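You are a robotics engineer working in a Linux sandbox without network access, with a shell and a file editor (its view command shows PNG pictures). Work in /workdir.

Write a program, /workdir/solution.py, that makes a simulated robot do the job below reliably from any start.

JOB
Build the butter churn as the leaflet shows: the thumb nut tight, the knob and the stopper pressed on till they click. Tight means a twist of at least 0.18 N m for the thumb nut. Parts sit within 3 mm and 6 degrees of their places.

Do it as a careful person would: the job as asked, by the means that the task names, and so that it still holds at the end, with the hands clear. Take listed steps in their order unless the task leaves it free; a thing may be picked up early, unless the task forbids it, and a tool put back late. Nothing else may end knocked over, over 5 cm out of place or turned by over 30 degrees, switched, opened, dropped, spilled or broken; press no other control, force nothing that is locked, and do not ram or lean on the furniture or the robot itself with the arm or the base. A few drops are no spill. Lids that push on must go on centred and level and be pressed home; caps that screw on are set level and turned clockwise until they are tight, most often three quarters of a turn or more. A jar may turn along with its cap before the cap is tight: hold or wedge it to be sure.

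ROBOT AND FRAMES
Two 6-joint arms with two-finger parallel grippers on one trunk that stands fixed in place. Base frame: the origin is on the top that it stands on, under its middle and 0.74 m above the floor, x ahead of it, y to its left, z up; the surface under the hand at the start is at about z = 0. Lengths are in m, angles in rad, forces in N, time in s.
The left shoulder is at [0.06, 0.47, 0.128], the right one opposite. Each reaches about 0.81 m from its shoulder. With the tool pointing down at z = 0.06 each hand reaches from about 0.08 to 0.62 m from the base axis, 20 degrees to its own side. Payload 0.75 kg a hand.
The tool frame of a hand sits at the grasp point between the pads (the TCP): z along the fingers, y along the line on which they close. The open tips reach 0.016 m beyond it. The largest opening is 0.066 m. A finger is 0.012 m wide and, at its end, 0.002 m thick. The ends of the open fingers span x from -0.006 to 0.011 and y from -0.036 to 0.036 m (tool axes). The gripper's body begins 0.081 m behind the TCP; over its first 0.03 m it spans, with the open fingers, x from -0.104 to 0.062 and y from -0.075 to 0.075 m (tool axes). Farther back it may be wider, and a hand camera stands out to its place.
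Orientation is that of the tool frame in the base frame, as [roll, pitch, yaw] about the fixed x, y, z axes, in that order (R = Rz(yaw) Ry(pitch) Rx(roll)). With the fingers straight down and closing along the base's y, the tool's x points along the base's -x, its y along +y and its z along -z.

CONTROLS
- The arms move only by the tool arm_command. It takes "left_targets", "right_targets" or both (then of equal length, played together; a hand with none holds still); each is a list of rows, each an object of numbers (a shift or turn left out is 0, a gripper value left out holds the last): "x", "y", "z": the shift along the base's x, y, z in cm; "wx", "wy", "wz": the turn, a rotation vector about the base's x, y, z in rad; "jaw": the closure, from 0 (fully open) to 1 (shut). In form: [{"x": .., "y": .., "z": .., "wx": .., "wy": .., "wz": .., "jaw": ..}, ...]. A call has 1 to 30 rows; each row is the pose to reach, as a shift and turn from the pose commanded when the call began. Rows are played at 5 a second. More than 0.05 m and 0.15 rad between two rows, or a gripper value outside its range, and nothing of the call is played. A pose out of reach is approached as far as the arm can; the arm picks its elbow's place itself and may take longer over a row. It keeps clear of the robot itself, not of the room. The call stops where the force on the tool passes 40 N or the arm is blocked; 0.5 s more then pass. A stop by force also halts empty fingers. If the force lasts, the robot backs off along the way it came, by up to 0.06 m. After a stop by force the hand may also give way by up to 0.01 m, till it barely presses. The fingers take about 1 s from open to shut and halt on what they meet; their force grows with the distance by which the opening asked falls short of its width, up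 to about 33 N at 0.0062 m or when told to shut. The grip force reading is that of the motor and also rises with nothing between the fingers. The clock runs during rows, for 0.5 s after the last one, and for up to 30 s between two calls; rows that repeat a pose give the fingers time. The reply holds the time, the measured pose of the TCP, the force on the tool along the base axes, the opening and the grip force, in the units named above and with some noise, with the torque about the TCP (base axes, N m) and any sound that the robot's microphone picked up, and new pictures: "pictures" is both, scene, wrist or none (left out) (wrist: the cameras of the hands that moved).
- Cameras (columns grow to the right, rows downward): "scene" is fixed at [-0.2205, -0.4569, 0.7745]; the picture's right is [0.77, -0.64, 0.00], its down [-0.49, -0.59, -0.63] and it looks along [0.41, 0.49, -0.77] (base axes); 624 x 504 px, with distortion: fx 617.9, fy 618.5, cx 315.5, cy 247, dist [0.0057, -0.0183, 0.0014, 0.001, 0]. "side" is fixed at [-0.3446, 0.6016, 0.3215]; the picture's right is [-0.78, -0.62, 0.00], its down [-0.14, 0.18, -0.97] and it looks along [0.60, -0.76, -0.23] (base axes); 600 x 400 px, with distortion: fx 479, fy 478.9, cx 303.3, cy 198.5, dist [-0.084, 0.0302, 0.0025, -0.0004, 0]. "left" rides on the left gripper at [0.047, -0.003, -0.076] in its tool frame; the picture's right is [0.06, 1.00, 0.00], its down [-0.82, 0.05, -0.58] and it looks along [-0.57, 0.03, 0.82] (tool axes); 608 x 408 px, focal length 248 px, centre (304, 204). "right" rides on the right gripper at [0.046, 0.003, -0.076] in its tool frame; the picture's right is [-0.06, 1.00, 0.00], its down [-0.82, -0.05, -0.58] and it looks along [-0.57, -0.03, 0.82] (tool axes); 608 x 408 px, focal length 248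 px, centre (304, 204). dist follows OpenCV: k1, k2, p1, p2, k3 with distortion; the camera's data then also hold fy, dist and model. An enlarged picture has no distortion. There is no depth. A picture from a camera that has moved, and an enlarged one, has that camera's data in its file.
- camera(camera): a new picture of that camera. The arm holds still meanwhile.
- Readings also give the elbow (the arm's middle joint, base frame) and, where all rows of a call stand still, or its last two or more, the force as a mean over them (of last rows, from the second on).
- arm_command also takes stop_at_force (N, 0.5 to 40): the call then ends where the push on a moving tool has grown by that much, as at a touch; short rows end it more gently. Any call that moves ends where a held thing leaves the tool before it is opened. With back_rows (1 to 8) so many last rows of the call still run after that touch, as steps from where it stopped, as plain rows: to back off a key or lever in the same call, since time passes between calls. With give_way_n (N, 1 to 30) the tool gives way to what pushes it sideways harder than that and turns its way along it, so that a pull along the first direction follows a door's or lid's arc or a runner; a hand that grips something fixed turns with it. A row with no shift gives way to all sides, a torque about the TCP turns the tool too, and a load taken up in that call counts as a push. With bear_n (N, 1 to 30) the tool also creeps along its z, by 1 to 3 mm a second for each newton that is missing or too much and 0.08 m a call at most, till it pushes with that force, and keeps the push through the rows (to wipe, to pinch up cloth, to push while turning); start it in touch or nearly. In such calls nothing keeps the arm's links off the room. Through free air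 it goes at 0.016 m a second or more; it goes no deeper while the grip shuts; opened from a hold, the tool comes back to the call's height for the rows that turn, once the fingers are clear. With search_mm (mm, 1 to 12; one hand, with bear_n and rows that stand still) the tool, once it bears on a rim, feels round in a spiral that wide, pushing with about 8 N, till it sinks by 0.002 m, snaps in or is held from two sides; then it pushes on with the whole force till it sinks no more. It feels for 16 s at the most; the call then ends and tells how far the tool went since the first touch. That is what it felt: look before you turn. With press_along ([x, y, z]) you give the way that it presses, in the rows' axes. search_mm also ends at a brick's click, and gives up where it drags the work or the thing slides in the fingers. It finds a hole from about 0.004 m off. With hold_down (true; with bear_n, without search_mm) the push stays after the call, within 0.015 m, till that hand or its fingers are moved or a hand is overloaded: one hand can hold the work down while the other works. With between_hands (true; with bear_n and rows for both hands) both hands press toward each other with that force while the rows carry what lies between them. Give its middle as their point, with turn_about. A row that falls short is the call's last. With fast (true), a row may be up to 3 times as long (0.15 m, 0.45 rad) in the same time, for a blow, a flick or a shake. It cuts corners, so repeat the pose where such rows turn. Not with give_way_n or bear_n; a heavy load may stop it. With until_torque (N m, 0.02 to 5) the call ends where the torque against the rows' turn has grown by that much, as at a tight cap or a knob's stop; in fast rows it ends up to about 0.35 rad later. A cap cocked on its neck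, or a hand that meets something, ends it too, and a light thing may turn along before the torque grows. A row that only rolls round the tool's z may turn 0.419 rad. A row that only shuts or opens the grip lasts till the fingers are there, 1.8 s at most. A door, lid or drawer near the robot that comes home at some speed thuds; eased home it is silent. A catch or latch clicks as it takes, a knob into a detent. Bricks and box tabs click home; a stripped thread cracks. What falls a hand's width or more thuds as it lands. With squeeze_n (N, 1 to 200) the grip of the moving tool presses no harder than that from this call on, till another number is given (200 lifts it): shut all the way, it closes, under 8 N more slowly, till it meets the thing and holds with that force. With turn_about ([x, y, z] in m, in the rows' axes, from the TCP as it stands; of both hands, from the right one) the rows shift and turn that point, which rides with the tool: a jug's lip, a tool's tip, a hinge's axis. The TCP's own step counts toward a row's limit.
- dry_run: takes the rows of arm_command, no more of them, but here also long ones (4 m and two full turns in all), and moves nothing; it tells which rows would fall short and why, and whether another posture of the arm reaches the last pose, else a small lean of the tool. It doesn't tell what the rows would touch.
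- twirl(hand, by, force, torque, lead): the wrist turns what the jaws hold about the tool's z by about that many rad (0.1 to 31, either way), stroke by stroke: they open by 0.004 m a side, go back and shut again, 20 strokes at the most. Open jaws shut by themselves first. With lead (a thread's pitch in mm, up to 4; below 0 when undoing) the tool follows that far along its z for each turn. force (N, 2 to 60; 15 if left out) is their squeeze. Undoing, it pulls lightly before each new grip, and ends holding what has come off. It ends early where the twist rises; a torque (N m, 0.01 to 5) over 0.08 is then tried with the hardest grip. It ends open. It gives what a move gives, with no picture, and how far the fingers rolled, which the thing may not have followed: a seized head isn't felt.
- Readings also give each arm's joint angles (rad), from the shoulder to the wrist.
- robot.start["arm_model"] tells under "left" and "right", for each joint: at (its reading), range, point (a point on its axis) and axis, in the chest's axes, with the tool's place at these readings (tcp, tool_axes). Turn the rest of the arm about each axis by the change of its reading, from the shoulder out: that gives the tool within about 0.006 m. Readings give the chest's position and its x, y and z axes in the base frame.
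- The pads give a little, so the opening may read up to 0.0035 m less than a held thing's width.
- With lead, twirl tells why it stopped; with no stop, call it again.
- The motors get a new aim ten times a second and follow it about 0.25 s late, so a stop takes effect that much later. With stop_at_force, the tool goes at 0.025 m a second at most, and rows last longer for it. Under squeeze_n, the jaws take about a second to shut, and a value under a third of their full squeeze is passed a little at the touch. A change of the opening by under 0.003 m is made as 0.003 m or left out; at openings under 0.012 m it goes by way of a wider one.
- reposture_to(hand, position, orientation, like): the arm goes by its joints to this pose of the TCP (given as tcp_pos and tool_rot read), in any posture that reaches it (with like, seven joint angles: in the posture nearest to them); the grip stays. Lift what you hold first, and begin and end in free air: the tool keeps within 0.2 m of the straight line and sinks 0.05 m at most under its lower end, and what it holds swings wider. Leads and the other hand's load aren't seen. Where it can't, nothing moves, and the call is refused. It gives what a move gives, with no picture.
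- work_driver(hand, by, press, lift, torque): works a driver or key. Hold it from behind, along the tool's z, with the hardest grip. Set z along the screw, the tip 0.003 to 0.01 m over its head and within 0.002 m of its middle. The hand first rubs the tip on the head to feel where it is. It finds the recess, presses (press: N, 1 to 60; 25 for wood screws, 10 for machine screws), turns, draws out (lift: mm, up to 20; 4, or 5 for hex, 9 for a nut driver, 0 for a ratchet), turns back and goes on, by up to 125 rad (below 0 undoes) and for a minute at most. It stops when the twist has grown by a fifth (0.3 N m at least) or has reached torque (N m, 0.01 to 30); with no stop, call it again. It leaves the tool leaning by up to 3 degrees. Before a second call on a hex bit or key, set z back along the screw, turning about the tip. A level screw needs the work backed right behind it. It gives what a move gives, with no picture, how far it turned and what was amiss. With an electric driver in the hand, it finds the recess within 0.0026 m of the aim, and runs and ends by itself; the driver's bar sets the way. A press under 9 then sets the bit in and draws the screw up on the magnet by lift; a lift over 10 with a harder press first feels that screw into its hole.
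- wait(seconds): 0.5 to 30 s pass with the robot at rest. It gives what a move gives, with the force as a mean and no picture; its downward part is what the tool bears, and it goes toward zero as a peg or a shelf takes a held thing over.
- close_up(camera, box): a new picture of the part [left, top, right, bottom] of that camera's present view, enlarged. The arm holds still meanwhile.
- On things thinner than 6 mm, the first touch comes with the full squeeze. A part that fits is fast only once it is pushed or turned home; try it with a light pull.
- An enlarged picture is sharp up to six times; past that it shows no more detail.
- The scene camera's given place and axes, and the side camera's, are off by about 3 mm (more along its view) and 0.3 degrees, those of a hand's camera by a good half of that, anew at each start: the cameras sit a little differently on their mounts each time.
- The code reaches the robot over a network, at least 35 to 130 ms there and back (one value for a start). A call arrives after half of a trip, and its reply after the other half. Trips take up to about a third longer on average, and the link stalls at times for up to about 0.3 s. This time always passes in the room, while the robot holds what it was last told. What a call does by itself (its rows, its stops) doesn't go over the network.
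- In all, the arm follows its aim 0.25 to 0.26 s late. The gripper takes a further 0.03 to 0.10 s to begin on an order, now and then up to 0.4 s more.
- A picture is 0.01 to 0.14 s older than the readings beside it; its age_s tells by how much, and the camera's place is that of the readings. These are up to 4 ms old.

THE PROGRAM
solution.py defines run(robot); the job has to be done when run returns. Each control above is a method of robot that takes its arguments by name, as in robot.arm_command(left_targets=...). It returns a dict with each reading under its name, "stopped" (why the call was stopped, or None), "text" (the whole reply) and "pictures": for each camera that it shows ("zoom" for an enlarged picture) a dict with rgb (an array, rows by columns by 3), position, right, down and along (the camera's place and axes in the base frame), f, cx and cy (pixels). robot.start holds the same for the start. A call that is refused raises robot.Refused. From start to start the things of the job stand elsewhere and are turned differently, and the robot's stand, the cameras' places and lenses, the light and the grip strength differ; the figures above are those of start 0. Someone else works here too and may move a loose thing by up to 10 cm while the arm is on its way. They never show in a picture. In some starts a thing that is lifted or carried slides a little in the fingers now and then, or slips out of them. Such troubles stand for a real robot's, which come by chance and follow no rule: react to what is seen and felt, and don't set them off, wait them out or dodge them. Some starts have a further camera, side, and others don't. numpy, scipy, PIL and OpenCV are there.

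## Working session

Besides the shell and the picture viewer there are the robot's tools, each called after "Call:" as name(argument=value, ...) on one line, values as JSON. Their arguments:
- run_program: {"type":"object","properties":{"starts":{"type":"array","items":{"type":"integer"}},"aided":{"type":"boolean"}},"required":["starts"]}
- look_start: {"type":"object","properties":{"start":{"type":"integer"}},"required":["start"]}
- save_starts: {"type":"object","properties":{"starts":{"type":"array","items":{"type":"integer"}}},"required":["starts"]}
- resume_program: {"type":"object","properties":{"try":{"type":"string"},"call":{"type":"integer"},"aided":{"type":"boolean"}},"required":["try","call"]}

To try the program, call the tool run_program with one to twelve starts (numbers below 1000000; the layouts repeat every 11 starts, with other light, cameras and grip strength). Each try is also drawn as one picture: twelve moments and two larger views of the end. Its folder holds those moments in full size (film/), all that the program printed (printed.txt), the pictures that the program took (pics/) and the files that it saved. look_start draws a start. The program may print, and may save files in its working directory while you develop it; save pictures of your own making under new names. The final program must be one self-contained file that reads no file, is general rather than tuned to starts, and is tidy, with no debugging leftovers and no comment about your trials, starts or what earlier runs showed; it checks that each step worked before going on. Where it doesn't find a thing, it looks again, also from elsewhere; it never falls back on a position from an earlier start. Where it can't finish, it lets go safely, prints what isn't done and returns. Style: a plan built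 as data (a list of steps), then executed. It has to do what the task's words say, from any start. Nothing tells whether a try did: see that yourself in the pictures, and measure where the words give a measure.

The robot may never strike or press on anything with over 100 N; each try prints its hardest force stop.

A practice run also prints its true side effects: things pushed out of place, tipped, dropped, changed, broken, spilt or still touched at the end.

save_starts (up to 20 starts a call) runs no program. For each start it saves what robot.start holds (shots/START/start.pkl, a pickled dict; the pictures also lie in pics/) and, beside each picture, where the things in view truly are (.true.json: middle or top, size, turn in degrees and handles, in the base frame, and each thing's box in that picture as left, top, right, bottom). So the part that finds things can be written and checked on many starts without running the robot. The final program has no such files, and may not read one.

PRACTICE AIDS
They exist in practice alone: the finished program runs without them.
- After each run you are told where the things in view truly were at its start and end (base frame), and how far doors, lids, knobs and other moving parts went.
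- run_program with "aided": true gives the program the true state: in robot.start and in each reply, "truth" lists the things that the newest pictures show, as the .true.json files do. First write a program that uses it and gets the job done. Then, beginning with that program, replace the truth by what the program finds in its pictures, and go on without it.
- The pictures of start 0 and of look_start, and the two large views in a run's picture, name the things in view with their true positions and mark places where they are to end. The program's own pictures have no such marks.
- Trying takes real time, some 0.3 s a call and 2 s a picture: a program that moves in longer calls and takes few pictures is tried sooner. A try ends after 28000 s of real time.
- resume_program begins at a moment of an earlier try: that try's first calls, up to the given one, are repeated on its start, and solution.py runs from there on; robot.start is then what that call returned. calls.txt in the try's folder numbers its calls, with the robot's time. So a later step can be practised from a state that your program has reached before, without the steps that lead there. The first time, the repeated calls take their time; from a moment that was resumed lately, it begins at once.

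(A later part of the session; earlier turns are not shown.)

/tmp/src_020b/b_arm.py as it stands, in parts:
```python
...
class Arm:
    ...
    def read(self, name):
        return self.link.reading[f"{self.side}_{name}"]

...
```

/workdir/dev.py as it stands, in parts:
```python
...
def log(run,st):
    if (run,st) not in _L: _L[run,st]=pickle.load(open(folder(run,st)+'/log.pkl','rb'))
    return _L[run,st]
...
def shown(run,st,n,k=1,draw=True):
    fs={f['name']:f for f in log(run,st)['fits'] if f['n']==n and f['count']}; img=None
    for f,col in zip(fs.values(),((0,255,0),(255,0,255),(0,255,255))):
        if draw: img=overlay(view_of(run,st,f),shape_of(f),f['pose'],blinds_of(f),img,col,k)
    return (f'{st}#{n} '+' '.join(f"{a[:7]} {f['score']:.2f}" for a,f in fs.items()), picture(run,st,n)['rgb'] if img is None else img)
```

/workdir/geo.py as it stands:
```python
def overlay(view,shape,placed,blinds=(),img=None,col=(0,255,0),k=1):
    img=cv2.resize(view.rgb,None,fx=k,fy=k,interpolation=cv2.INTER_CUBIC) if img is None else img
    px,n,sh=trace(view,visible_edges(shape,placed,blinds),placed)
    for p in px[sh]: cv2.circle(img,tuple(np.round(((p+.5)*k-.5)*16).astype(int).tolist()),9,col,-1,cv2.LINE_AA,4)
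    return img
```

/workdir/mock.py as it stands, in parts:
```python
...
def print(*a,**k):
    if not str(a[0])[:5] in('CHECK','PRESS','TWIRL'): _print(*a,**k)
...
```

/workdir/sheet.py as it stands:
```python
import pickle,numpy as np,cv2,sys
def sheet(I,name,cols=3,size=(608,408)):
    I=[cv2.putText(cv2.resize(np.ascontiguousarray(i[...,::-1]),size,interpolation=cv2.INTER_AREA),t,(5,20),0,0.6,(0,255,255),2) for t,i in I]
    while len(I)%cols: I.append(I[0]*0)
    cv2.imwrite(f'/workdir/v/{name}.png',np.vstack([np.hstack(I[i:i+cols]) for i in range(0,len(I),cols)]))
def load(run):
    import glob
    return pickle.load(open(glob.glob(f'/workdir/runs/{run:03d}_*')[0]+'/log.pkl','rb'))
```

Call:
run_program(starts=[300,301,302,303,304,305,306,307,308,309,310,311], aided=true)

```text
start 300: the program ran to its end; ended at 1132 s after 722 calls; force stops 0; side effects: none; picture: runs/021_start300/film.png
truly, at the start (base frame, m): churn pot middle [0.17, -0.044, 0.058], turned -74.0 degrees; churn shaft middle [0.255, -0.327, 0.081], turned -95.0 degrees; wooden dasher middle [0.243, 0.233, 0.016], turned -91.0 degrees; blue spacer middle [0.265, -0.218, 0.011], turned -95.0 degrees; wooden dasher middle [0.229, 0.137, 0.016], turned -91.0 degrees; churn lid middle [0.106, 0.212, 0.018], turned -91.0 degrees; white bush middle [0.205, -0.268, 0.014], turned -95.0 degrees; red crank middle [0.079, -0.252, 0.016], turned -95.0 degrees; steel washer middle [0.133, -0.323, 0.016], turned -95.0 degrees; green stopper middle [0.139, 0.114, 0.016], turned -91.0 degrees; thumb nut middle [0.141, -0.257, 0.012], turned -95.0 degrees; black knob middle [0.151, -0.2, 0.021], turned -95.0 degrees; napkin middle [0.315, 0.443, 0.02], its own corners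 [[0.324, 0.457, 0.001], [0.218, 0.387, 0.003], [0.215, 0.483, 0.008], [0.319, 0.418, 0.054]], 19% lying open; shaft tray middle [0.17, -0.264, 0.011], turned -95.0 degrees; churn leaflet middle [0.481, -0.033, 0.133], turned -83.0 degrees; spice box middle [0.306, 0.397, -0.165], turned -90.0 degrees
truly, at the end (base frame, m): churn pot middle [0.204, -0.042, 0.058], turned -78.0 degrees; churn shaft middle [0.206, -0.043, 0.097], turned -113.0 degrees; wooden dasher middle [0.205, -0.042, 0.055], turned 6.0 degrees; wooden dasher middle [0.206, -0.043, 0.093], turned -54.0 degrees; churn lid middle [0.206, -0.043, 0.122], turned 12.0 degrees; white bush middle [0.206, -0.043, 0.134], turned -113.0 degrees; red crank middle [0.227, -0.06, 0.156], turned -41.0 degrees; green stopper middle [0.24, -0.035, 0.126], turned -72.0 degrees; thumb nut middle [0.208, -0.044, 0.167], turned 111.0 degrees; black knob middle [0.249, -0.08, 0.17], turned -97.0 degrees; shaft tray middle [0.17, -0.265, 0.011], turned -95.0 degrees; dasher tray middle [0.16, 0.186, 0.007], turned -91.0 degrees; napkin middle [0.315, 0.443, 0.02], its own corners [[0.324, 0.457, 0.001], [0.218, 0.387, 0.003], [0.215, 0.483, 0.008], [0.319, 0.418, 0.054]], 19% lying open; churn leaflet middle [0.481, -0.033, 0.133], turned -83.0 degrees; spice box middle [0.306, 0.397, -0.165], turned -90.0 degrees; rock sugar cup middle [0.224, 0.142, -0.155], turned -90.0 degrees
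SLIDE right [165. -39. 116.] [38.  0.  0.]
end #722 t 1131.5

start 301: the program ran to its end; ended at 379 s after 302 calls; force stops 0; side effects: none; picture: runs/021_start301/film.png
truly, at the start (base frame, m): churn pot middle [0.196, -0.047, 0.058], turned -100.0 degrees; churn shaft middle [0.256, -0.321, 0.081], turned -92.0 degrees; wooden dasher middle [0.257, 0.241, 0.016], turned -89.0 degrees; blue spacer middle [0.26, -0.211, 0.011], turned -92.0 degrees; wooden dasher middle [0.246, 0.144, 0.016], turned -89.0 degrees; churn lid middle [0.12, 0.215, 0.018], turned -89.0 degrees; white bush middle [0.203, -0.264, 0.014], turned -92.0 degrees; red crank middle [0.077, -0.255, 0.016], turned -92.0 degrees; steel washer middle [0.134, -0.323, 0.016], turned -92.0 degrees; green stopper middle [0.157, 0.119, 0.016], turned -89.0 degrees; thumb nut middle [0.139, -0.257, 0.012], turned -92.0 degrees; black knob middle [0.146, -0.2, 0.021], turned -92.0 degrees; churn leaflet middle [0.48, -0.058, 0.133], turned -88.0 degrees; shaft tray middle [0.168, -0.263, 0.011], turned -92.0 degrees; dasher tray middle [0.176, 0.191, 0.007], turned -89.0 degrees; turmeric cup middle [0.224, 0.06, -0.155], turned -90.0 degrees
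truly, at the end (base frame, m): churn pot middle [0.196, -0.047, 0.058], turned -100.0 degrees; churn shaft middle [0.196, -0.047, 0.097], turned -120.0 degrees; wooden dasher middle [0.196, -0.047, 0.055], turned -60.0 degrees; blue spacer middle [0.196, -0.047, 0.074], turned -30.0 degrees; wooden dasher middle [0.246, 0.147, 0.016], turned -89.0 degrees; churn lid middle [0.12, 0.215, 0.018], turned -89.0 degrees; white bush middle [0.203, -0.264, 0.014], turned -92.0 degrees; red crank middle [0.076, -0.255, 0.016], turned -92.0 degrees; steel washer middle [0.134, -0.324, 0.016], turned -92.0 degrees; green stopper middle [0.157, 0.119, 0.016], turned -89.0 degrees; thumb nut middle [0.138, -0.257, 0.012], turned -92.0 degrees; black knob middle [0.145, -0.2, 0.021], turned -92.0 degrees; shaft tray middle [0.168, -0.263, 0.011], turned -92.0 degrees; dasher tray middle [0.176, 0.191, 0.007], turned -89.0 degrees; napkin middle [0.315, 0.443, 0.02], its own corners [[0.324, 0.457, 0.001], [0.218, 0.387, 0.003], [0.215, 0.483, 0.008], [0.319, 0.418, 0.054]], 19% lying open; churn leaflet middle [0.48, -0.058, 0.133], turned -88.0 degrees
SETBACK upper dasher #232: the upper dasher isn't seen in the fingers
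SETBACK upper dasher #250: the shaft isn't seen under the upper dasher
SETBACK upper dasher #264: the shaft isn't seen under the upper dasher
SETBACK upper dasher #278: the shaft isn't seen under the upper dasher
SETBACK upper dasher #292: the shaft isn't seen under the upper dasher
Not done: upper dasher, lid, bush, stopper, crank, washer, nut, knob (the shaft isn't seen under the upper dasher).
end #302 t 379.3

start 302: the program ran to its end; ended at 1089 s after 708 calls; force stops 0; side effects: none; picture: runs/021_start302/film.png
truly, at the start (base frame, m): churn pot middle [0.202, -0.045, 0.058], turned -81.0 degrees; churn shaft middle [0.275, -0.311, 0.081], turned -92.0 degrees; wooden dasher middle [0.255, 0.23, 0.016], turned -90.0 degrees; blue spacer middle [0.28, -0.201, 0.011], turned -92.0 degrees; wooden dasher middle [0.243, 0.134, 0.016], turned -90.0 degrees; churn lid middle [0.118, 0.207, 0.018], turned -90.0 degrees; white bush middle [0.223, -0.254, 0.014], turned -92.0 degrees; red crank middle [0.096, -0.245, 0.016], turned -92.0 degrees; steel washer middle [0.153, -0.314, 0.016], turned -92.0 degrees; green stopper middle [0.153, 0.11, 0.016], turned -90.0 degrees; thumb nut middle [0.158, -0.247, 0.012], turned -92.0 degrees; black knob middle [0.165, -0.19, 0.021], turned -92.0 degrees; napkin middle [0.315, 0.443, 0.02], its own corners [[0.324, 0.457, 0.001], [0.218, 0.387, 0.003], [0.215, 0.483, 0.008], [0.319, 0.418, 0.054]], 19% lying open; shaft tray middle [0.188, -0.253, 0.011], turned -92.0 degrees; churn leaflet middle [0.453, -0.022, 0.133], turned -93.0 degrees
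truly, at the end (base frame, m): churn pot middle [0.201, -0.034, 0.058], turned -91.0 degrees; churn shaft middle [0.201, -0.033, 0.097], turned 83.0 degrees; wooden dasher middle [0.201, -0.034, 0.055], turned 83.0 degrees; blue spacer middle [0.2, -0.034, 0.074], turned 127.0 degrees; wooden dasher middle [0.201, -0.033, 0.093], turned 26.0 degrees; churn lid middle [0.201, -0.033, 0.122], turned 21.0 degrees; white bush middle [0.201, -0.032, 0.134], turned -67.0 degrees; red crank middle [0.198, -0.005, 0.156], turned 96.0 degrees; green stopper middle [0.234, -0.02, 0.126], turned -56.0 degrees; thumb nut middle [0.201, -0.031, 0.167], turned -170.0 degrees; black knob middle [0.195, 0.024, 0.17], turned -127.0 degrees; shaft tray middle [0.187, -0.253, 0.011], turned -92.0 degrees; dasher tray middle [0.173, 0.182, 0.007], turned -90.0 degrees; napkin middle [0.315, 0.443, 0.02], its own corners [[0.324, 0.457, 0.001], [0.218, 0.387, 0.003], [0.215, 0.483, 0.008], [0.319, 0.418, 0.054]], 19% lying open; churn leaflet middle [0.453, -0.022, 0.133], turned -93.0 degrees
SETBACK nut #600: the nut isn't seen on the shaft
end #708 t 1088.7

start 303: the program ran to its end; ended at 759 s after 587 calls; force stops 2, the hardest at 41 N; side effects: none; picture: runs/021_start303/film.png
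truly, at the start (base frame, m): churn pot middle [0.195, -0.045, 0.058], turned -70.0 degrees; churn shaft middle [0.26, -0.314, 0.081], turned -89.0 degrees; wooden dasher middle [0.242, 0.242, 0.016], turned -89.0 degrees; blue spacer middle [0.257, -0.204, 0.011], turned -89.0 degrees; wooden dasher middle [0.232, 0.145, 0.016], turned -89.0 degrees; churn lid middle [0.106, 0.216, 0.018], turned -89.0 degrees; white bush middle [0.204, -0.261, 0.014], turned -89.0 degrees; red crank middle [0.077, -0.26, 0.016], turned -89.0 degrees; steel washer middle [0.138, -0.324, 0.016], turned -89.0 degrees; green stopper middle [0.142, 0.12, 0.016], turned -89.0 degrees; thumb nut middle [0.139, -0.257, 0.012], turned -89.0 degrees; black knob middle [0.142, -0.2, 0.021], turned -89.0 degrees; churn leaflet middle [0.464, -0.069, 0.133], turned -99.0 degrees; dasher tray middle [0.161, 0.192, 0.007], turned -89.0 degrees; shaft tray middle [0.169, -0.262, 0.011], turned -89.0 degrees
truly, at the end (base frame, m): churn pot middle [0.192, -0.088, 0.058], turned -77.0 degrees; churn shaft middle [0.192, -0.085, 0.097], turned -121.0 degrees; wooden dasher middle [0.192, -0.086, 0.055], turned -61.0 degrees; blue spacer middle [0.192, -0.086, 0.074], turned -32.0 degrees; wooden dasher middle [0.193, -0.084, 0.093], turned -1.0 degrees; churn lid middle [0.192, -0.087, 0.122], turned 21.0 degrees; white bush middle [0.202, -0.267, 0.014], turned -90.0 degrees; red crank middle [0.077, -0.261, 0.016], turned -89.0 degrees; steel washer middle [0.138, -0.326, 0.016], turned -89.0 degrees; green stopper middle [0.142, 0.12, 0.016], turned -89.0 degrees; thumb nut middle [0.139, -0.259, 0.012], turned -89.0 degrees; black knob middle [0.143, -0.201, 0.021], turned -89.0 degrees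; shaft tray middle [0.169, -0.263, 0.011], turned -89.0 degrees; dasher tray middle [0.161, 0.192, 0.007], turned -89.0 degrees; napkin middle [0.315, 0.443, 0.02], its own corners [[0.324, 0.457, 0.001], [0.218, 0.387, 0.003], [0.215, 0.483, 0.008], [0.319, 0.418, 0.054]], 19% lying open; churn leaflet middle [0.464, -0.069, 0.133], turned -99.0 degrees
SETBACK bush #346: the bush sticks on its way down
SETBACK bush #404: the bush doesn't go in
SETBACK bush #438: the churn isn't where it is looked for
SETBACK bush #471: the churn isn't where it is looked for
SETBACK bush #577: the bush doesn't go in
Not done: bush, stopper, crank, washer, nut, knob (the bush doesn't go in).
end #587 t 758.6

start 304: the program ran to its end; ended at 587 s after 426 calls; force stops 0; side effects: none; picture: runs/021_start304/film.png
truly, at the start (base frame, m): churn pot middle [0.202, -0.053, 0.058], turned -84.0 degrees; churn shaft middle [0.257, -0.328, 0.081], turned -93.0 degrees; wooden dasher middle [0.255, 0.23, 0.016], turned -90.0 degrees; blue spacer middle [0.262, -0.218, 0.011], turned -93.0 degrees; wooden dasher middle [0.243, 0.134, 0.016], turned -90.0 degrees; churn lid middle [0.118, 0.207, 0.018], turned -90.0 degrees; white bush middle [0.205, -0.27, 0.014], turned -93.0 degrees; red crank middle [0.078, -0.26, 0.016], turned -93.0 degrees; steel washer middle [0.135, -0.329, 0.016], turned -93.0 degrees; green stopper middle [0.153, 0.11, 0.016], turned -90.0 degrees; thumb nut middle [0.14, -0.262, 0.012], turned -93.0 degrees; black knob middle [0.148, -0.205, 0.021], turned -93.0 degrees; napkin middle [0.315, 0.443, 0.02], its own corners [[0.324, 0.457, 0.001], [0.218, 0.387, 0.003], [0.215, 0.483, 0.008], [0.319, 0.418, 0.054]], 19% lying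 open; spice box middle [0.306, 0.397, -0.165], turned -90.0 degrees; shaft tray middle [0.17, -0.269, 0.011], turned -93.0 degrees; letter p tile middle [0.536, 0.469, -0.159], turned -90.0 degrees
truly, at the end (base frame, m): churn pot middle [0.214, -0.06, 0.058], turned -79.0 degrees; churn shaft middle [0.215, -0.06, 0.097], turned -118.0 degrees; wooden dasher middle [0.215, -0.06, 0.055], turned -61.0 degrees; wooden dasher middle [0.215, -0.059, 0.093], turned 1.0 degrees; churn lid middle [0.215, -0.059, 0.122], turned 35.0 degrees; white bush middle [0.215, -0.059, 0.134], turned -88.0 degrees; red crank middle [0.078, -0.26, 0.016], turned -93.0 degrees; steel washer middle [0.135, -0.329, 0.016], turned -93.0 degrees; green stopper middle [0.244, -0.039, 0.126], turned -39.0 degrees; thumb nut middle [0.14, -0.262, 0.012], turned -93.0 degrees; black knob middle [0.148, -0.206, 0.021], turned -93.0 degrees; dasher tray middle [0.173, 0.182, 0.007], turned -90.0 degrees; shaft tray middle [0.17, -0.269, 0.011], turned -93.0 degrees; napkin middle [0.315, 0.443, 0.02], its own corners [[0.324, 0.457, 0.001], [0.218, 0.387, 0.003], [0.215, 0.483, 0.008], [0.319, 0.418, 0.054]], 19% lying open; churn leaflet middle [0.457, -0.077, 0.133], turned -90.0 degrees; spice box middle [0.306, 0.397, -0.165], turned -90.0 degrees
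SLIDE right [187. -42. 116.] [16.  0.  0.]
SETBACK stopper #410: the left arm can't reach [ 0.248 -0.042  0.2  ]
SETBACK stopper #413: the left arm can't reach [ 0.248 -0.042  0.2  ]
SETBACK stopper #416: the left arm can't reach [ 0.249 -0.042  0.2  ]
SETBACK stopper #419: the left arm can't reach [ 0.249 -0.042  0.2  ]
SETBACK stopper #422: the left arm can't reach [ 0.249 -0.042  0.2  ]
Not done: stopper, crank, washer, nut, knob (the left arm can't reach [ 0.249 -0.042  0.2  ]).
end #426 t 587.4

start 305: the program ran to its end; ended at 1010 s after 684 calls; force stops 0; side effects: none; picture: runs/021_start305/film.png
truly, at the start (base frame, m): churn pot middle [0.17, -0.037, 0.058], turned -115.0 degrees; churn shaft middle [0.262, -0.311, 0.081], turned -92.0 degrees; wooden dasher middle [0.238, 0.238, 0.016], turned -90.0 degrees; blue spacer middle [0.265, -0.201, 0.011], turned -92.0 degrees; wooden dasher middle [0.226, 0.142, 0.016], turned -90.0 degrees; churn lid middle [0.101, 0.215, 0.018], turned -90.0 degrees; white bush middle [0.208, -0.255, 0.014], turned -92.0 degrees; red crank middle [0.082, -0.246, 0.016], turned -92.0 degrees; steel washer middle [0.14, -0.314, 0.016], turned -92.0 degrees; green stopper middle [0.136, 0.118, 0.016], turned -90.0 degrees; thumb nut middle [0.144, -0.248, 0.012], turned -92.0 degrees; black knob middle [0.15, -0.191, 0.021], turned -92.0 degrees; churn leaflet middle [0.451, -0.037, 0.133], turned -84.0 degrees; dasher tray middle [0.156, 0.19, 0.007], turned -90.0 degrees; shaft tray middle [0.173, -0.254, 0.011], turned -92.0 degrees
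truly, at the end (base frame, m): churn pot middle [0.202, -0.041, 0.058], turned -115.0 degrees; churn shaft middle [0.204, -0.041, 0.097], turned -51.0 degrees; wooden dasher middle [0.203, -0.041, 0.055], turned -51.0 degrees; blue spacer middle [0.203, -0.041, 0.074], turned -8.0 degrees; wooden dasher middle [0.204, -0.041, 0.093], turned -51.0 degrees; churn lid middle [0.204, -0.041, 0.122], turned 17.0 degrees; white bush middle [0.204, -0.041, 0.134], turned -141.0 degrees; red crank middle [0.225, -0.058, 0.156], turned -39.0 degrees; green stopper middle [0.237, -0.031, 0.126], turned -75.0 degrees; thumb nut middle [0.206, -0.042, 0.167], turned 161.0 degrees; black knob middle [0.249, -0.076, 0.17], turned -75.0 degrees; shaft tray middle [0.172, -0.254, 0.011], turned -92.0 degrees; dasher tray middle [0.156, 0.19, 0.007], turned -90.0 degrees; napkin middle [0.315, 0.443, 0.02], its own corners [[0.324, 0.457, 0.001], [0.218, 0.387, 0.003], [0.215, 0.483, 0.008], [0.319, 0.418, 0.054]], 19% lying open; churn leaflet middle [0.451, -0.037, 0.133], turned -84.0 degrees
SLIDE right [167. -34. 116.] [36.  0.  0.]
end #684 t 1010.3

start 306: the program ran to its end; ended at 1044 s after 667 calls; force stops 0; side effects: none; picture: runs/021_start306/film.png
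truly, at the start (base frame, m): churn pot middle [0.198, -0.051, 0.058], turned -91.0 degrees; churn shaft middle [0.263, -0.306, 0.081], turned -88.0 degrees; wooden dasher middle [0.256, 0.233, 0.016], turned -92.0 degrees; blue spacer middle [0.26, -0.196, 0.011], turned -88.0 degrees; wooden dasher middle [0.24, 0.137, 0.016], turned -92.0 degrees; churn lid middle [0.118, 0.215, 0.018], turned -92.0 degrees; white bush middle [0.206, -0.252, 0.014], turned -88.0 degrees; red crank middle [0.079, -0.252, 0.016], turned -88.0 degrees; steel washer middle [0.141, -0.316, 0.016], turned -88.0 degrees; green stopper middle [0.149, 0.117, 0.016], turned -92.0 degrees; thumb nut middle [0.141, -0.249, 0.012], turned -88.0 degrees; black knob middle [0.145, -0.192, 0.021], turned -88.0 degrees; churn leaflet middle [0.484, -0.052, 0.133], turned -95.0 degrees; dasher tray middle [0.172, 0.188, 0.007], turned -92.0 degrees; shaft tray middle [0.171, -0.253, 0.011], turned -88.0 degrees
truly, at the end (base frame, m): churn pot middle [0.197, -0.052, 0.058], turned -92.0 degrees; churn shaft middle [0.199, -0.053, 0.097], turned -47.0 degrees; wooden dasher middle [0.197, -0.052, 0.055], turned -47.0 degrees; wooden dasher middle [0.199, -0.053, 0.093], turned -47.0 degrees; churn lid middle [0.198, -0.053, 0.122], turned 19.0 degrees; white bush middle [0.199, -0.053, 0.134], turned -106.0 degrees; red crank middle [0.221, -0.068, 0.156], turned -36.0 degrees; steel washer middle [0.2, -0.053, 0.158], turned -59.0 degrees; green stopper middle [0.231, -0.041, 0.126], turned -43.0 degrees; thumb nut middle [0.2, -0.053, 0.167], turned -110.0 degrees; black knob middle [0.245, -0.085, 0.17], turned -71.0 degrees; shaft tray middle [0.171, -0.254, 0.011], turned -89.0 degrees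; dasher tray middle [0.172, 0.188, 0.007], turned -92.0 degrees; napkin middle [0.315, 0.443, 0.02], its own corners [[0.324, 0.457, 0.001], [0.218, 0.387, 0.003], [0.215, 0.483, 0.008], [0.319, 0.418, 0.054]], 19% lying open; churn leaflet middle [0.484, -0.052, 0.133], turned -95.0 degrees
end #667 t 1043.7

start 307: the program ran to its end; ended at 476 s after 389 calls; force stops 0; side effects: none; picture: runs/021_start307/film.png
truly, at the start (base frame, m): churn pot middle [0.185, -0.053, 0.058], turned -92.0 degrees; churn shaft middle [0.272, -0.304, 0.081], turned -89.0 degrees; wooden dasher middle [0.248, 0.23, 0.016], turned -91.0 degrees; blue spacer middle [0.27, -0.194, 0.011], turned -89.0 degrees; wooden dasher middle [0.234, 0.134, 0.016], turned -91.0 degrees; churn lid middle [0.11, 0.21, 0.018], turned -91.0 degrees; white bush middle [0.216, -0.25, 0.014], turned -89.0 degrees; red crank middle [0.089, -0.248, 0.016], turned -89.0 degrees; steel washer middle [0.151, -0.313, 0.016], turned -89.0 degrees; green stopper middle [0.143, 0.112, 0.016], turned -91.0 degrees; thumb nut middle [0.151, -0.246, 0.012], turned -89.0 degrees; black knob middle [0.155, -0.189, 0.021], turned -89.0 degrees; churn leaflet middle [0.453, -0.044, 0.133], turned -94.0 degrees; dasher tray middle [0.165, 0.184, 0.007], turned -91.0 degrees; shaft tray middle [0.181, -0.25, 0.011], turned -89.0 degrees
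truly, at the end (base frame, m): churn pot middle [0.195, -0.055, 0.058], turned -88.0 degrees; churn shaft middle [0.195, -0.055, 0.097], turned -56.0 degrees; wooden dasher middle [0.195, -0.055, 0.055], turned -56.0 degrees; blue spacer middle [0.195, -0.055, 0.074], turned -19.0 degrees; wooden dasher middle [0.195, -0.055, 0.093], turned -56.0 degrees; churn lid middle [0.195, -0.054, 0.122], turned 22.0 degrees; white bush middle [0.195, -0.054, 0.134], turned -80.0 degrees; red crank middle [0.089, -0.248, 0.016], turned -89.0 degrees; steel washer middle [0.15, -0.313, 0.016], turned -89.0 degrees; green stopper middle [0.227, -0.041, 0.126], turned -42.0 degrees; thumb nut middle [0.151, -0.246, 0.012], turned -89.0 degrees; black knob middle [0.155, -0.189, 0.021], turned -89.0 degrees; dasher tray middle [0.165, 0.184, 0.007], turned -91.0 degrees; shaft tray middle [0.181, -0.25, 0.011], turned -89.0 degrees; napkin middle [0.315, 0.443, 0.02], its own corners [[0.324, 0.457, 0.001], [0.218, 0.387, 0.003], [0.215, 0.483, 0.008], [0.319, 0.418, 0.054]], 19% lying open; churn leaflet middle [0.453, -0.044, 0.133], turned -94.0 degrees
SLIDE right [188. -56. 116.] [15.  0.  0.]
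SETBACK stopper #373: the left arm can't reach [ 0.223 -0.047  0.201]
SETBACK stopper #376: the left arm can't reach [ 0.223 -0.047  0.201]
SETBACK stopper #379: the left arm can't reach [ 0.224 -0.047  0.201]
SETBACK stopper #382: the left arm can't reach [ 0.224 -0.047  0.201]
SETBACK stopper #385: the left arm can't reach [ 0.224 -0.047  0.201]
Not done: stopper, crank, washer, nut, knob (the left arm can't reach [ 0.224 -0.047  0.201]).
end #389 t 475.8

start 308: the program ran to its end; ended at 1053 s after 690 calls; force stops 0; side effects: none; picture: runs/021_start308/film.png
truly, at the start (base frame, m): churn pot middle [0.19, -0.031, 0.058], turned -92.0 degrees; churn shaft middle [0.261, -0.317, 0.081], turned -91.0 degrees; wooden dasher middle [0.243, 0.229, 0.016], turned -92.0 degrees; blue spacer middle [0.263, -0.207, 0.011], turned -91.0 degrees; wooden dasher middle [0.227, 0.133, 0.016], turned -92.0 degrees; churn lid middle [0.105, 0.211, 0.018], turned -92.0 degrees; white bush middle [0.207, -0.261, 0.014], turned -91.0 degrees; red crank middle [0.08, -0.255, 0.016], turned -91.0 degrees; steel washer middle [0.139, -0.322, 0.016], turned -91.0 degrees; green stopper middle [0.136, 0.113, 0.016], turned -92.0 degrees; thumb nut middle [0.142, -0.255, 0.012], turned -91.0 degrees; black knob middle [0.148, -0.198, 0.021], turned -91.0 degrees; churn leaflet middle [0.449, -0.028, 0.133], turned -96.0 degrees; dasher tray middle [0.159, 0.184, 0.007], turned -92.0 degrees; shaft tray middle [0.172, -0.261, 0.011], turned -91.0 degrees
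truly, at the end (base frame, m): churn pot middle [0.202, -0.028, 0.058], turned -95.0 degrees; churn shaft middle [0.203, -0.029, 0.097], turned -116.0 degrees; wooden dasher middle [0.202, -0.029, 0.055], turned -56.0 degrees; blue spacer middle [0.203, -0.029, 0.074], turned -22.0 degrees; wooden dasher middle [0.203, -0.029, 0.093], turned -55.0 degrees; churn lid middle [0.203, -0.029, 0.122], turned 37.0 degrees; white bush middle [0.204, -0.029, 0.134], turned -113.0 degrees; red crank middle [0.223, -0.047, 0.156], turned -43.0 degrees; steel washer middle [0.204, -0.03, 0.158], turned -75.0 degrees; green stopper middle [0.231, -0.007, 0.126], turned -80.0 degrees; thumb nut middle [0.205, -0.03, 0.167], turned -159.0 degrees; black knob middle [0.245, -0.067, 0.17], turned -90.0 degrees; shaft tray middle [0.172, -0.261, 0.011], turned -91.0 degrees; dasher tray middle [0.159, 0.184, 0.007], turned -92.0 degrees; napkin middle [0.315, 0.443, 0.02], its own corners [[0.324, 0.457, 0.001], [0.218, 0.387, 0.003], [0.215, 0.483, 0.008], [0.319, 0.418, 0.054]], 19% lying open; churn leaflet middle [0.449, -0.028, 0.133], turned -96.0 degrees
SLIDE right [186. -29. 116.] [17.  0.  0.]
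SETBACK crank #395: the right arm fell short: stopped in row 7 (right hand): the held thing left the tool; the commanded pose is now the measured one
end #690 t 1053.0

start 309: the program ran to its end; ended at 353 s after 422 calls; force stops 0; side effects: none; picture: runs/021_start309/film.png
truly, at the start (base frame, m): churn pot middle [0.19, -0.036, 0.058], turned -80.0 degrees; churn shaft middle [0.26, -0.311, 0.081], turned -88.0 degrees; wooden dasher middle [0.249, 0.24, 0.016], turned -86.0 degrees; blue spacer middle [0.257, -0.201, 0.011], turned -88.0 degrees; wooden dasher middle [0.243, 0.143, 0.016], turned -86.0 degrees; churn lid middle [0.114, 0.208, 0.018], turned -86.0 degrees; white bush middle [0.204, -0.258, 0.014], turned -88.0 degrees; red crank middle [0.077, -0.257, 0.016], turned -88.0 degrees; steel washer middle [0.139, -0.322, 0.016], turned -88.0 degrees; green stopper middle [0.155, 0.113, 0.016], turned -86.0 degrees; thumb nut middle [0.139, -0.255, 0.012], turned -88.0 degrees; black knob middle [0.142, -0.198, 0.021], turned -88.0 degrees; churn leaflet middle [0.474, -0.05, 0.133], turned -86.0 degrees; dasher tray middle [0.17, 0.186, 0.007], turned -86.0 degrees; shaft tray middle [0.169, -0.259, 0.011], turned -88.0 degrees
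truly, at the end (base frame, m): churn pot middle [0.206, -0.037, 0.058], turned -80.0 degrees; churn shaft middle [0.26, -0.312, 0.081], turned -72.0 degrees; wooden dasher middle [0.249, 0.24, 0.016], turned -86.0 degrees; blue spacer middle [0.257, -0.203, 0.011], turned -89.0 degrees; wooden dasher middle [0.243, 0.143, 0.016], turned -86.0 degrees; churn lid middle [0.114, 0.208, 0.018], turned -86.0 degrees; white bush middle [0.203, -0.259, 0.014], turned -89.0 degrees; red crank middle [0.076, -0.257, 0.016], turned -89.0 degrees; steel washer middle [0.138, -0.322, 0.016], turned -89.0 degrees; green stopper middle [0.155, 0.113, 0.016], turned -86.0 degrees; thumb nut middle [0.138, -0.255, 0.012], turned -89.0 degrees; black knob middle [0.142, -0.198, 0.021], turned -89.0 degrees; shaft tray middle [0.168, -0.26, 0.011], turned -89.0 degrees; dasher tray middle [0.17, 0.186, 0.007], turned -86.0 degrees; napkin middle [0.315, 0.443, 0.02], its own corners [[0.324, 0.457, 0.001], [0.218, 0.387, 0.003], [0.215, 0.483, 0.008], [0.319, 0.418, 0.054]], 19% lying open; churn leaflet middle [0.474, -0.05, 0.133], turned -86.0 degrees
SLIDE right [181. -36. 116.] [22.  0.  0.]
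SETBACK shaft #60: the shaft has slipped out
MISSING ['shaft']
SETBACK shaft #148: the shaft isn't found
MISSING ['shaft']
SETBACK shaft #236: the shaft isn't found
MISSING ['shaft']
SETBACK shaft #326: the shaft isn't found
MISSING ['shaft']
SETBACK shaft #418: the shaft isn't found
Not done: shaft, lower dasher, spacer, upper dasher, lid, bush, stopper, crank, washer, nut, knob (the shaft isn't found).
end #422 t 352.9

start 310: the program ran to its end; ended at 1046 s after 659 calls; force stops 0; side effects: none; picture: runs/021_start310/film.png
truly, at the start (base frame, m): churn pot middle [0.201, -0.04, 0.058], turned -78.0 degrees; churn shaft middle [0.277, -0.304, 0.081], turned -90.0 degrees; wooden dasher middle [0.253, 0.222, 0.016], turned -95.0 degrees; blue spacer middle [0.277, -0.194, 0.011], turned -90.0 degrees; wooden dasher middle [0.233, 0.128, 0.016], turned -95.0 degrees; churn lid middle [0.115, 0.212, 0.018], turned -95.0 degrees; white bush middle [0.222, -0.249, 0.014], turned -90.0 degrees; red crank middle [0.095, -0.244, 0.016], turned -90.0 degrees; steel washer middle [0.154, -0.311, 0.016], turned -90.0 degrees; green stopper middle [0.141, 0.112, 0.016], turned -95.0 degrees; thumb nut middle [0.157, -0.244, 0.012], turned -90.0 degrees; black knob middle [0.162, -0.187, 0.021], turned -90.0 degrees; churn leaflet middle [0.459, -0.034, 0.133], turned -86.0 degrees; shaft tray middle [0.187, -0.249, 0.011], turned -90.0 degrees; dasher tray middle [0.167, 0.182, 0.007], turned -95.0 degrees
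truly, at the end (base frame, m): churn pot middle [0.2, -0.041, 0.058], turned -79.0 degrees; churn shaft middle [0.201, -0.042, 0.097], turned -50.0 degrees; wooden dasher middle [0.2, -0.042, 0.055], turned -50.0 degrees; blue spacer middle [0.2, -0.041, 0.074], turned -11.0 degrees; wooden dasher middle [0.201, -0.042, 0.093], turned 10.0 degrees; churn lid middle [0.201, -0.042, 0.122], turned 15.0 degrees; white bush middle [0.202, -0.042, 0.134], turned -109.0 degrees; red crank middle [0.223, -0.058, 0.156], turned -37.0 degrees; steel washer middle [0.202, -0.042, 0.158], turned -68.0 degrees; green stopper middle [0.235, -0.033, 0.126], turned -76.0 degrees; thumb nut middle [0.203, -0.043, 0.167], turned -158.0 degrees; black knob middle [0.247, -0.076, 0.17], turned -83.0 degrees; shaft tray middle [0.186, -0.249, 0.011], turned -90.0 degrees; dasher tray middle [0.167, 0.182, 0.007], turned -95.0 degrees; napkin middle [0.315, 0.443, 0.02], its own corners [[0.324, 0.457, 0.001], [0.218, 0.387, 0.003], [0.215, 0.483, 0.008], [0.319, 0.418, 0.054]], 19% lying open; churn leaflet middle [0.459, -0.034, 0.133], turned -86.0 degrees
end #659 t 1045.8

start 311: the program ran to its end; ended at 1134 s after 746 calls; force stops 0; side effects: none; picture: runs/021_start311/film.png
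truly, at the start (base frame, m): churn pot middle [0.17, -0.044, 0.058], turned -74.0 degrees; churn shaft middle [0.255, -0.327, 0.081], turned -95.0 degrees; wooden dasher middle [0.243, 0.233, 0.016], turned -91.0 degrees; blue spacer middle [0.265, -0.218, 0.011], turned -95.0 degrees; wooden dasher middle [0.229, 0.137, 0.016], turned -91.0 degrees; churn lid middle [0.105, 0.212, 0.018], turned -91.0 degrees; white bush middle [0.205, -0.268, 0.014], turned -95.0 degrees; red crank middle [0.079, -0.252, 0.016], turned -95.0 degrees; green stopper middle [0.139, 0.114, 0.016], turned -91.0 degrees; thumb nut middle [0.141, -0.257, 0.012], turned -95.0 degrees; black knob middle [0.151, -0.2, 0.021], turned -95.0 degrees; napkin middle [0.315, 0.443, 0.02], its own corners [[0.324, 0.457, 0.001], [0.218, 0.387, 0.003], [0.215, 0.483, 0.008], [0.319, 0.418, 0.054]], 19% lying open; shaft tray middle [0.171, -0.264, 0.011], turned -95.0 degrees; spice box middle [0.306, 0.397, -0.165], turned -90.0 degrees; churn leaflet middle [0.481, -0.033, 0.133], turned -83.0 degrees; dasher tray middle [0.16, 0.186, 0.007], turned -91.0 degrees
truly, at the end (base frame, m): churn pot middle [0.206, -0.046, 0.058], turned -75.0 degrees; churn shaft middle [0.208, -0.047, 0.097], turned -109.0 degrees; wooden dasher middle [0.206, -0.047, 0.055], turned 10.0 degrees; blue spacer middle [0.207, -0.047, 0.074], turned -22.0 degrees; wooden dasher middle [0.207, -0.047, 0.093], turned -49.0 degrees; churn lid middle [0.208, -0.047, 0.122], turned 16.0 degrees; white bush middle [0.208, -0.047, 0.134], turned -125.0 degrees; red crank middle [0.229, -0.063, 0.156], turned -38.0 degrees; steel washer middle [0.209, -0.048, 0.158], turned -78.0 degrees; green stopper middle [0.241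, -0.037, 0.126], turned -66.0 degrees; thumb nut middle [0.209, -0.048, 0.167], turned 108.0 degrees; black knob middle [0.253, -0.082, 0.17], turned -98.0 degrees; shaft tray middle [0.17, -0.264, 0.011], turned -96.0 degrees; dasher tray middle [0.16, 0.186, 0.007], turned -91.0 degrees; napkin middle [0.315, 0.443, 0.02], its own corners [[0.324, 0.457, 0.001], [0.218, 0.387, 0.003], [0.215, 0.483, 0.008], [0.319, 0.418, 0.054]], 19% lying open; churn leaflet middle [0.481, -0.033, 0.133], turned -83.0 degrees
SLIDE right [164. -40. 116.] [39.  0.  0.]
end #746 t 1133.5
```

```bash
cd /workdir; awk '/== upper dasher/{c++} c>=1' runs/021_start301/debug.txt | cut -c1-170 | head -60
```

```text
== upper dasher #169 t 214.1 offsets [-0.   0.2 -0.2  1.   0.7 -1. ]
     #177 upper dasher s20 0.45/823 d [-0.2 -0.2  0.6] err [-3 -1 -2] tilt 0/0.4 yaw -1
     #177 upper dasher s2 0.45/823 d [-0. -0.  0.] err [-3 -1 -2] tilt 0/0.5 yaw -1
    trim [ 0.6 -1. ] -> [ 0.6 -1. ] in 0
     #179 upper dasher s5 0.42/853 d [-0.1 -0.1 -0.1] err [-3 -1 -1] tilt 0/0.5 yaw -1
   align tol 2.5 miss [ 0.5 -1.1] above -0.8 rot [ 0.1 -0.2  0.2]
    trim [-0.9  1.4] -> [ 0.3 -0.2] in 1
     #182 upper dasher s5 0.41/802 d [0.1 0.  0.5] err [-3 -1 -1] tilt 0/0.3 yaw -1
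   align tol 1.2 miss [ 0.6 -0.3] above 1.0 rot [ 0.  -0.  -0.3]
     #185 held upper dasher s2 0.44/673 d [ 0.2 -0.  -0.2] err [-3 -2 -1] tilt 0/0.4 yaw -1
     #185 held upper dasher s6 0.44/673 d [ 0.2 -0.1 -0.4] err [-3 -2 -1] tilt 0/0.6 yaw -1
     #185 held upper dasher s6 0.45/674 d [ 0.2 -0.1  4.6] err [-3 -2 -1] tilt 0/0.6 yaw -1
     #190 pot s25 0.90/198 d [-6.7  6.   1. ] err [-3  1  2] tilt 0/0.5
     #190 pot s2 0.91/198 d [-0. -0.  0.] err [-3  1  2] tilt 0/0.6
     #191 shaft s8 0.44/260 d [ 0.2 -0.3 -0.4] err [-3  0  1] tilt 0/0.4 yaw -1
    trim [-1.1  0.3] -> [-0.3  0.9] in 1
     #196 held upper dasher s2 0.36/642 d [ 0.1  0.1 -0.2] err [-3  0 -3] tilt 1/0.3 yaw -0
     #196 held upper dasher s6 0.37/642 d [ 0.1  0.1 -0.3] err [-3  0 -3] tilt 1/0.3 yaw -0
     #196 held upper dasher s6 0.37/643 d [0.2 0.2 4.6] err [-3  0 -3] tilt 1/0.3 yaw -0
     #196 shaft s4 0.84/31 d [-0.5 -0.8 -0. ] err [-4 -1  1] tilt 0/0.4 yaw 3
   align tol 1.5 miss [-1.8 -1.1] above -0.5 rot [0.3 0.1 4.4]
    trim [-1.8 -1.1] -> [-0.1  0.1] in 1
     #198 held upper dasher s2 0.37/639 d [ 0.   0.  -0.1] err [-3  0 -3] tilt 1/1.1 yaw -1
     #198 shaft s4 0.78/34 d [ 0.2 -0.3 -0. ] err [-4 -1  1] tilt 0/0.4 yaw -1
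   align tol 1.5 miss [-0.9 -1.3] above 0.2 rot [-0.1 -1.1 -4.3]
    trim [-0.9 -1.3] -> [0.8 0.2] in 1
     #200 held upper dasher s2 0.35/642 d [ 0.  0. -0.] err [-4 -1 -3] tilt 1/0.8 yaw -1
     #200 shaft s4 0.82/50 d [-0.4  0.  -0.1] err [-4 -1  1] tilt 0/0.4 yaw -1
   align tol 1.5 miss [-0.4 -0.8] above -3.1 rot [ 0.5 -0.7 -0.2]
    trim [-1.6 -0.6] -> [ 0.4 -0.2] in 2
     #204 held upper dasher s2 0.36/641 d [ 0.  -0.   0.1] err [-3 -1 -2] tilt 1/0.3 yaw -1
     #204 shaft s4 0.42/161 d [ 0.2  0.1 -0.4] err [-4 -1  0] tilt 0/0.5 yaw -0
   align tol 0.8 miss [-0.3 -1.3] above 5.4 rot [ 0.1 -0.3  0.6]
    trim [-0.3 -1.3] -> [-0.3 -0.3] in 3
     #208 held upper dasher s2 0.35/641 d [ 0.  0. -0.] err [-4 -1 -2] tilt 1/0.4 yaw -1
     #208 shaft s4 0.43/164 d [ 0.   0.  -0.3] err [-4 -1  0] tilt 0/0.6 yaw 4
   align tol 0.8 miss [-0.9 -0.9] above 6.5 rot [ 0.4 -0.2  4.8]
    dip 2.5 -> 1.0 dq [ 1  3 -2  2 -1 -1]
    dip 1.5 -> 0.1 dq [ 0 -1  2 -1 -3  0]
    trim [-0.3 -0.1] -> [ 0.4 -0.4] in 3
     #214 held upper dasher s2 0.35/640 d [0. 0. 0.] err [-4  0 -2] tilt 1/1.0 yaw -1
     #214 shaft s4 0.45/155 d [-0.   0.2 -0.3] err [-4 -1  0] tilt 0/0.4 yaw 0
   align tol 0.8 miss [-0.5 -1.4] above 8.1 rot [-0.2 -1.  -3.6]
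    dip 16.1 -> 11.0 dq [ 2 15 10  2 -8  0]
    RUB sank 0.6
     #217 held upper dasher s2 0.29/634 NO d [0.  0.  0.2] err [-4 -1 -2] tilt 2/1.6 yaw -1
     #217 held upper dasher s6 0.33/634 d [0.  0.2 0.2] err [-4 -1 -2] tilt 2/1.8 yaw -1
     #217 held upper dasher s6 0.33/630 d [0.  0.2 5.1] err [-4 -1 -2] tilt 2/1.8 yaw -1
     #217 shaft s4 0.41/165 d [ 0.4 -2.2 -0.5] err [-4 -1 -1] tilt 1/1.7 yaw -1
    dip -6.6 -> -5.7 dq [  1 -14   6   2  -7  -2]
    trim [ 0.8 -2. ] -> [ 0.1 -0.2] in 2
     #221 held upper dasher s2 0.34/630 d [-0.  0.  0.] err [-3 -1 -3] tilt 3/2.3 yaw -0
     #221 shaft s4 0.53/181 d [-0.8  2.3 -0.2] err [-4 -1 -1] tilt 0/0.8 yaw -4
   align tol 0.8 miss [-1.7  0.6] above 2.0 rot [ 2.2 -0.7 -2.9]
    dip 1.6 -> -0.1 dq [ 0  1 -2  0  1 -1]
    dip 1.7 -> 0.3 dq [ 0  1 -1  1  1  0]
    trim [-0.9  1.2] -> [0.3 0.1] in 2
     #227 held upper dasher s2 0.33/631 d [-0. -0.  0.] err [-3 -1 -2] tilt 1/0.1 yaw -1
     #227 shaft s4 0.53/157 d [-0.3 -0.  -0.3] err [-5 -1 -1] tilt 0/0.9 yaw -4
   align tol 0.8 miss [-0.7 -1. ] above 4.9 rot [ 0.  -0.   0.9]
```

```bash
cd /workdir && awk '/== shaft/{c++} c>=1' runs/021_start309/debug.txt | cut -c1-170 | head -50; cat show.py dev.py
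```

```text
== shaft #44 t 50.3 offsets [ 0.   0.3  0.1  3.8 -1.1  4. ]
     #50 shaft s20 0.64/626 d [-0.1 -2.3 -1.8] err [ 0  4 -2] tilt 0/0.6 yaw 1
     #50 shaft s2 0.45/630 d [ 0.4 -0.3 -2.8] err [ 0  4 -4] tilt 0/1.4 yaw 1
    dip -1.6 -> -2.0 dq [  0 -10   2   1   2   0]
    trim [2.1 0.8] -> [-0.5 -0.4] in 2
     #55 shaft s5 0.65/618 d [0.1 0.3 1.2] err [ 1  5 -3] tilt 0/0.6 yaw 1
   align tol 2.5 miss [-0.5  0.1] above -0.4 rot [-0.5  1.1  1.1]
    trim [-0.5  0.6] -> [-0.5  0.6] in 0
     #57 shaft s5 0.64/600 d [-0.1  0.1  1.2] err [ 1  5 -2] tilt 0/0.6 yaw 1
   align tol 1.2 miss [-0.9  0.6] above -1.5 rot [-0.2 -0.2  0.1]
SETBACK shaft #60: the shaft has slipped out
== shaft #62 t 72.4 offsets [ 0.   0.3  0.1  3.8 -1.1  4.5]
== survey right #63
     #67 nut s4 0.74/258 d [0.1 0.3 3.4] err [-1  2  0] tilt 0/1.6
     #68 crank s4 0.64/484 d [-0.1 -0.2 -0.8] err [ 0 -1  1] tilt 0/2.5 yaw 2
     #69 bush s4 0.68/439 d [ 0.6 -0.   0.2] err [ 0  4 -1] tilt 0/0.7
     #70 spacer s4 0.74/567 d [ 0.3 -0.3  1.3] err [-3  6 -1] tilt 0/0.3
     #71 knob s4 0.78/244 d [ 0.3 -0.3  0.2] err [-2  2  0] tilt 0/0.6
     #72 washer s4 0.67/474 d [ 0.6 -1.8 -1.9] err [ 0  2 -1] tilt 0/0.5
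     #94 shaft s4 0.22/691 NO d [-1.2  1.1  1.9] err [125  57   1] tilt 0/0.4 yaw 21
     #98 shaft s4 0.13/557 NO d [ 0.2 -0.3  0.9] err [-78 231   0] tilt 0/2.0 yaw 5
     #99 shaft s4 0.11/286 NO d [-0.7  1.1  1.9] err [-23 234   2] tilt 0/2.0 yaw -12
     #112 shaft s4 0.16/322 NO d [-0.2 -2.1 -1.1] err [-155  -54   -1] tilt 0/1.6 yaw -2
     #125 shaft s4 0.17/392 NO d [-0.1 -0.2  1.1] err [-19 325   6] tilt 0/0.5 yaw 11
     #135 shaft s4 0.19/685 NO d [-0.8 -1.6 -1.3] err [143 137  -1] tilt 0/0.9 yaw 3
     #139 shaft s4 0.16/670 NO d [-1.1 -0.1  1.8] err [10 44  1] tilt 0/0.6 yaw 2
MISSING ['shaft']
SETBACK shaft #148: the shaft isn't found
== shaft #150 t 143.5 offsets [ 0.   0.3  0.   3.9 -1.2  4.5]
== survey right #151
     #155 nut s4 0.74/258 d [0.  0.1 2.3] err [-1  2  1] tilt 0/2.0
     #156 crank s4 0.63/484 d [-0.5 -0.  -1.4] err [-1 -1  1] tilt 0/2.4 yaw 2
     #157 bush s4 0.68/437 d [-0.1 -0.   0.3] err [-1  5 -1] tilt 0/0.7
     #158 spacer s4 0.73/567 d [-0.4 -0.2  1.3] err [-3  6 -1] tilt 0/0.4
     #159 knob s4 0.75/261 d [-0.1 -0.3  0.2] err [-3  2  1] tilt 0/0.1
     #160 shaft s4 0.16/660 NO d [1.5 2.2 2.6] err [-55  34   3] tilt 0/1.9 yaw 19
     #161 washer s4 0.68/474 d [ 0.1 -0.2  1.5] err [0 3 0] tilt 0/0.4
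     #183 shaft s4 0.23/684 NO d [ 0.2  1.  -3.2] err [127  57  -3] tilt 0/1.0 yaw -19
     #187 shaft s4 0.14/574 NO d [0.2 0.  1.2] err [-77 231   1] tilt 0/2.0 yaw -19
     #188 shaft s4 0.13/475 NO d [ 0.6 -1.2 -6.9] err [-35 223  -8] tilt 0/0.8 yaw 25
     #222 shaft s4 0.18/682 NO d [-1.4 -0.8 -0.3] err [142 137   0] tilt 0/1.3 yaw 17
     #223 shaft s4 0.17/687 NO d [ 0.4  4.1 -6.1] err [146 150  -6] tilt 0/3.0 yaw 7
     #227 shaft s4 0.18/670 NO d [-1.9  0.2 -0.7] err [11 46 -2] tilt 0/0.8 yaw 2
MISSING ['shaft']
SETBACK shaft #236: the shaft isn't found
== shaft #238 t 216.6 offsets [ 0.   0.3  0.   3.9 -1.2  4.5]
== survey right #239
     #243 nut s4 0.74/255 d [-0.2  0.2  3.6] err [-1  3  1] tilt 0/1.7
     #244 crank s4 0.65/484 d [-0.6 -0.1 -1.6] err [-1  0  0] tilt 0/2.5 yaw 2
     #245 bush s4 0.69/437 d [ 0.9 -0.4 -2. ] err [-1  5 -1] tilt 0/0.7
# show.py run start:n[r] ...   (r = raw)
exec(open('/workdir/dev.py').read())
run=int(sys.argv[1]); I=[]
for a in sys.argv[2:]:
    st,ns=a.split(':')
    for n in ns.split(','): I.append(shown(run,int(st),int(n.rstrip('r')),draw=not n.endswith('r')))
sheet(I,'a',2 if len(I)<=6 else 3)
import pickle,glob,time,sys,json,os
for f in sorted(glob.glob('/workdir/src/*.py'))+['/workdir/geo.py']: exec(compile(open(f).read(),f,'exec'))
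from sheet import sheet
np.set_printoptions(suppress=True,linewidth=200,precision=3)
I4=np.eye(4)
def folder(run,st): return f'/workdir/runs/{run:03d}_start{st}'
_L={}
def log(run,st):
    if (run,st) not in _L: _L[run,st]=pickle.load(open(folder(run,st)+'/log.pkl','rb'))
    return _L[run,st]
def picture(run,st,n,cam=None):
    files=sorted([f for f in glob.glob(folder(run,st)+'/pics/*.png') if '/000_' not in f],key=lambda f:int(f.split('/')[-1].split('_')[0]))
    f=files[[e['n'] for e in log(run,st)['log'] if e['name'] in('camera','close_up')].index(n)]
    return dict(json.load(open(f[:-3]+'json')),rgb=cv2.imread(f)[...,::-1].copy())
def view_of(run,st,f):
    v=View(picture(run,st,f['n'])); v.cover([apply(f['mount'],o) for o in Fingers(f['opening']).outlines]); return v
def shape_of(f): return SHAPES[f['name'].split()[-1]]
def blinds_of(f): return [(SHAPES[b[0]],b[1],b[2] if len(b)>2 else None) for b in f['blinds']]
def shown(run,st,n,k=1,draw=True):
    fs={f['name']:f for f in log(run,st)['fits'] if f['n']==n and f['count']}; img=None
    for f,col in zip(fs.values(),((0,255,0),(255,0,255),(0,255,255))):
        if draw: img=overlay(view_of(run,st,f),shape_of(f),f['pose'],blinds_of(f),img,col,k)
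    return (f'{st}#{n} '+' '.join(f"{a[:7]} {f['score']:.2f}" for a,f in fs.items()), picture(run,st,n)['rgb'] if img is None else img)
```

```bash
cd /workdir && cat > /tmp/q.py <<'EOF'
exec(open('/workdir/dev.py').read())
L=log(21,309)['log']
for e in L[54:64]:
    r=e['r']; print(e['n'],e['name'],r.get('right_tcp_pos'),r.get('right_grip_width'),r.get('right_grip_force'),r.get('right_contact_force'),r.get('stopped'),[ (t['centre'],t['yaw'],t['tilt']) for t in r.get('truth',[]) if 'shaft'==t['name'][-5:]])
I=[shown(21,309,57),shown(21,309,60,draw=False)]+[shown(21,309,n,draw=False) for n in [e['n'] for e in L if e['name']=='camera' and 61<e['n']<80]][:2]
sheet(I,'a',2)
EOF
python3 /tmp/q.py
```

```text
55 close_up None None None None None [([0.26, -0.311, 0.081], -88.0, 0)]
56 arm_command [0.2688, -0.3194, 0.1185] 0.0281 0.0 [1.5, 0.2, 4.6] None [([0.26, -0.311, 0.081], -88.0, 0)]
57 close_up None None None None None [([0.26, -0.311, 0.081], -88.0, 0)]
58 arm_command [0.2686, -0.3195, 0.1181] 0.0113 33.0 [0.9, 0.5, 8.6] None [([0.26, -0.312, 0.081], -88.0, 0)]
59 arm_command [0.2672, -0.3207, 0.158] 0.005 28.5 [0.4, 0.3, -6.5] None [([0.258, -0.312, 0.081], -72.0, 1)]
60 close_up None None None None None [([0.258, -0.312, 0.081], -72.0, 1)]
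61 camera None None None None None [([0.258, -0.312, 0.081], -72.0, 1)]
62 wait [0.2671, -0.3206, 0.1587] 0.0048 33.2 [1.1, 1.3, -6.3] None [([0.258, -0.312, 0.082], -72.0, 1)]
63 wait [0.2672, -0.3205, 0.159] 0.0048 33.1 [1.2, 0.6, -5.3] None [([0.258, -0.312, 0.082], -72.0, 1)]
64 dry_run None None None None None [([0.258, -0.312, 0.082], -72.0, 1)]
```

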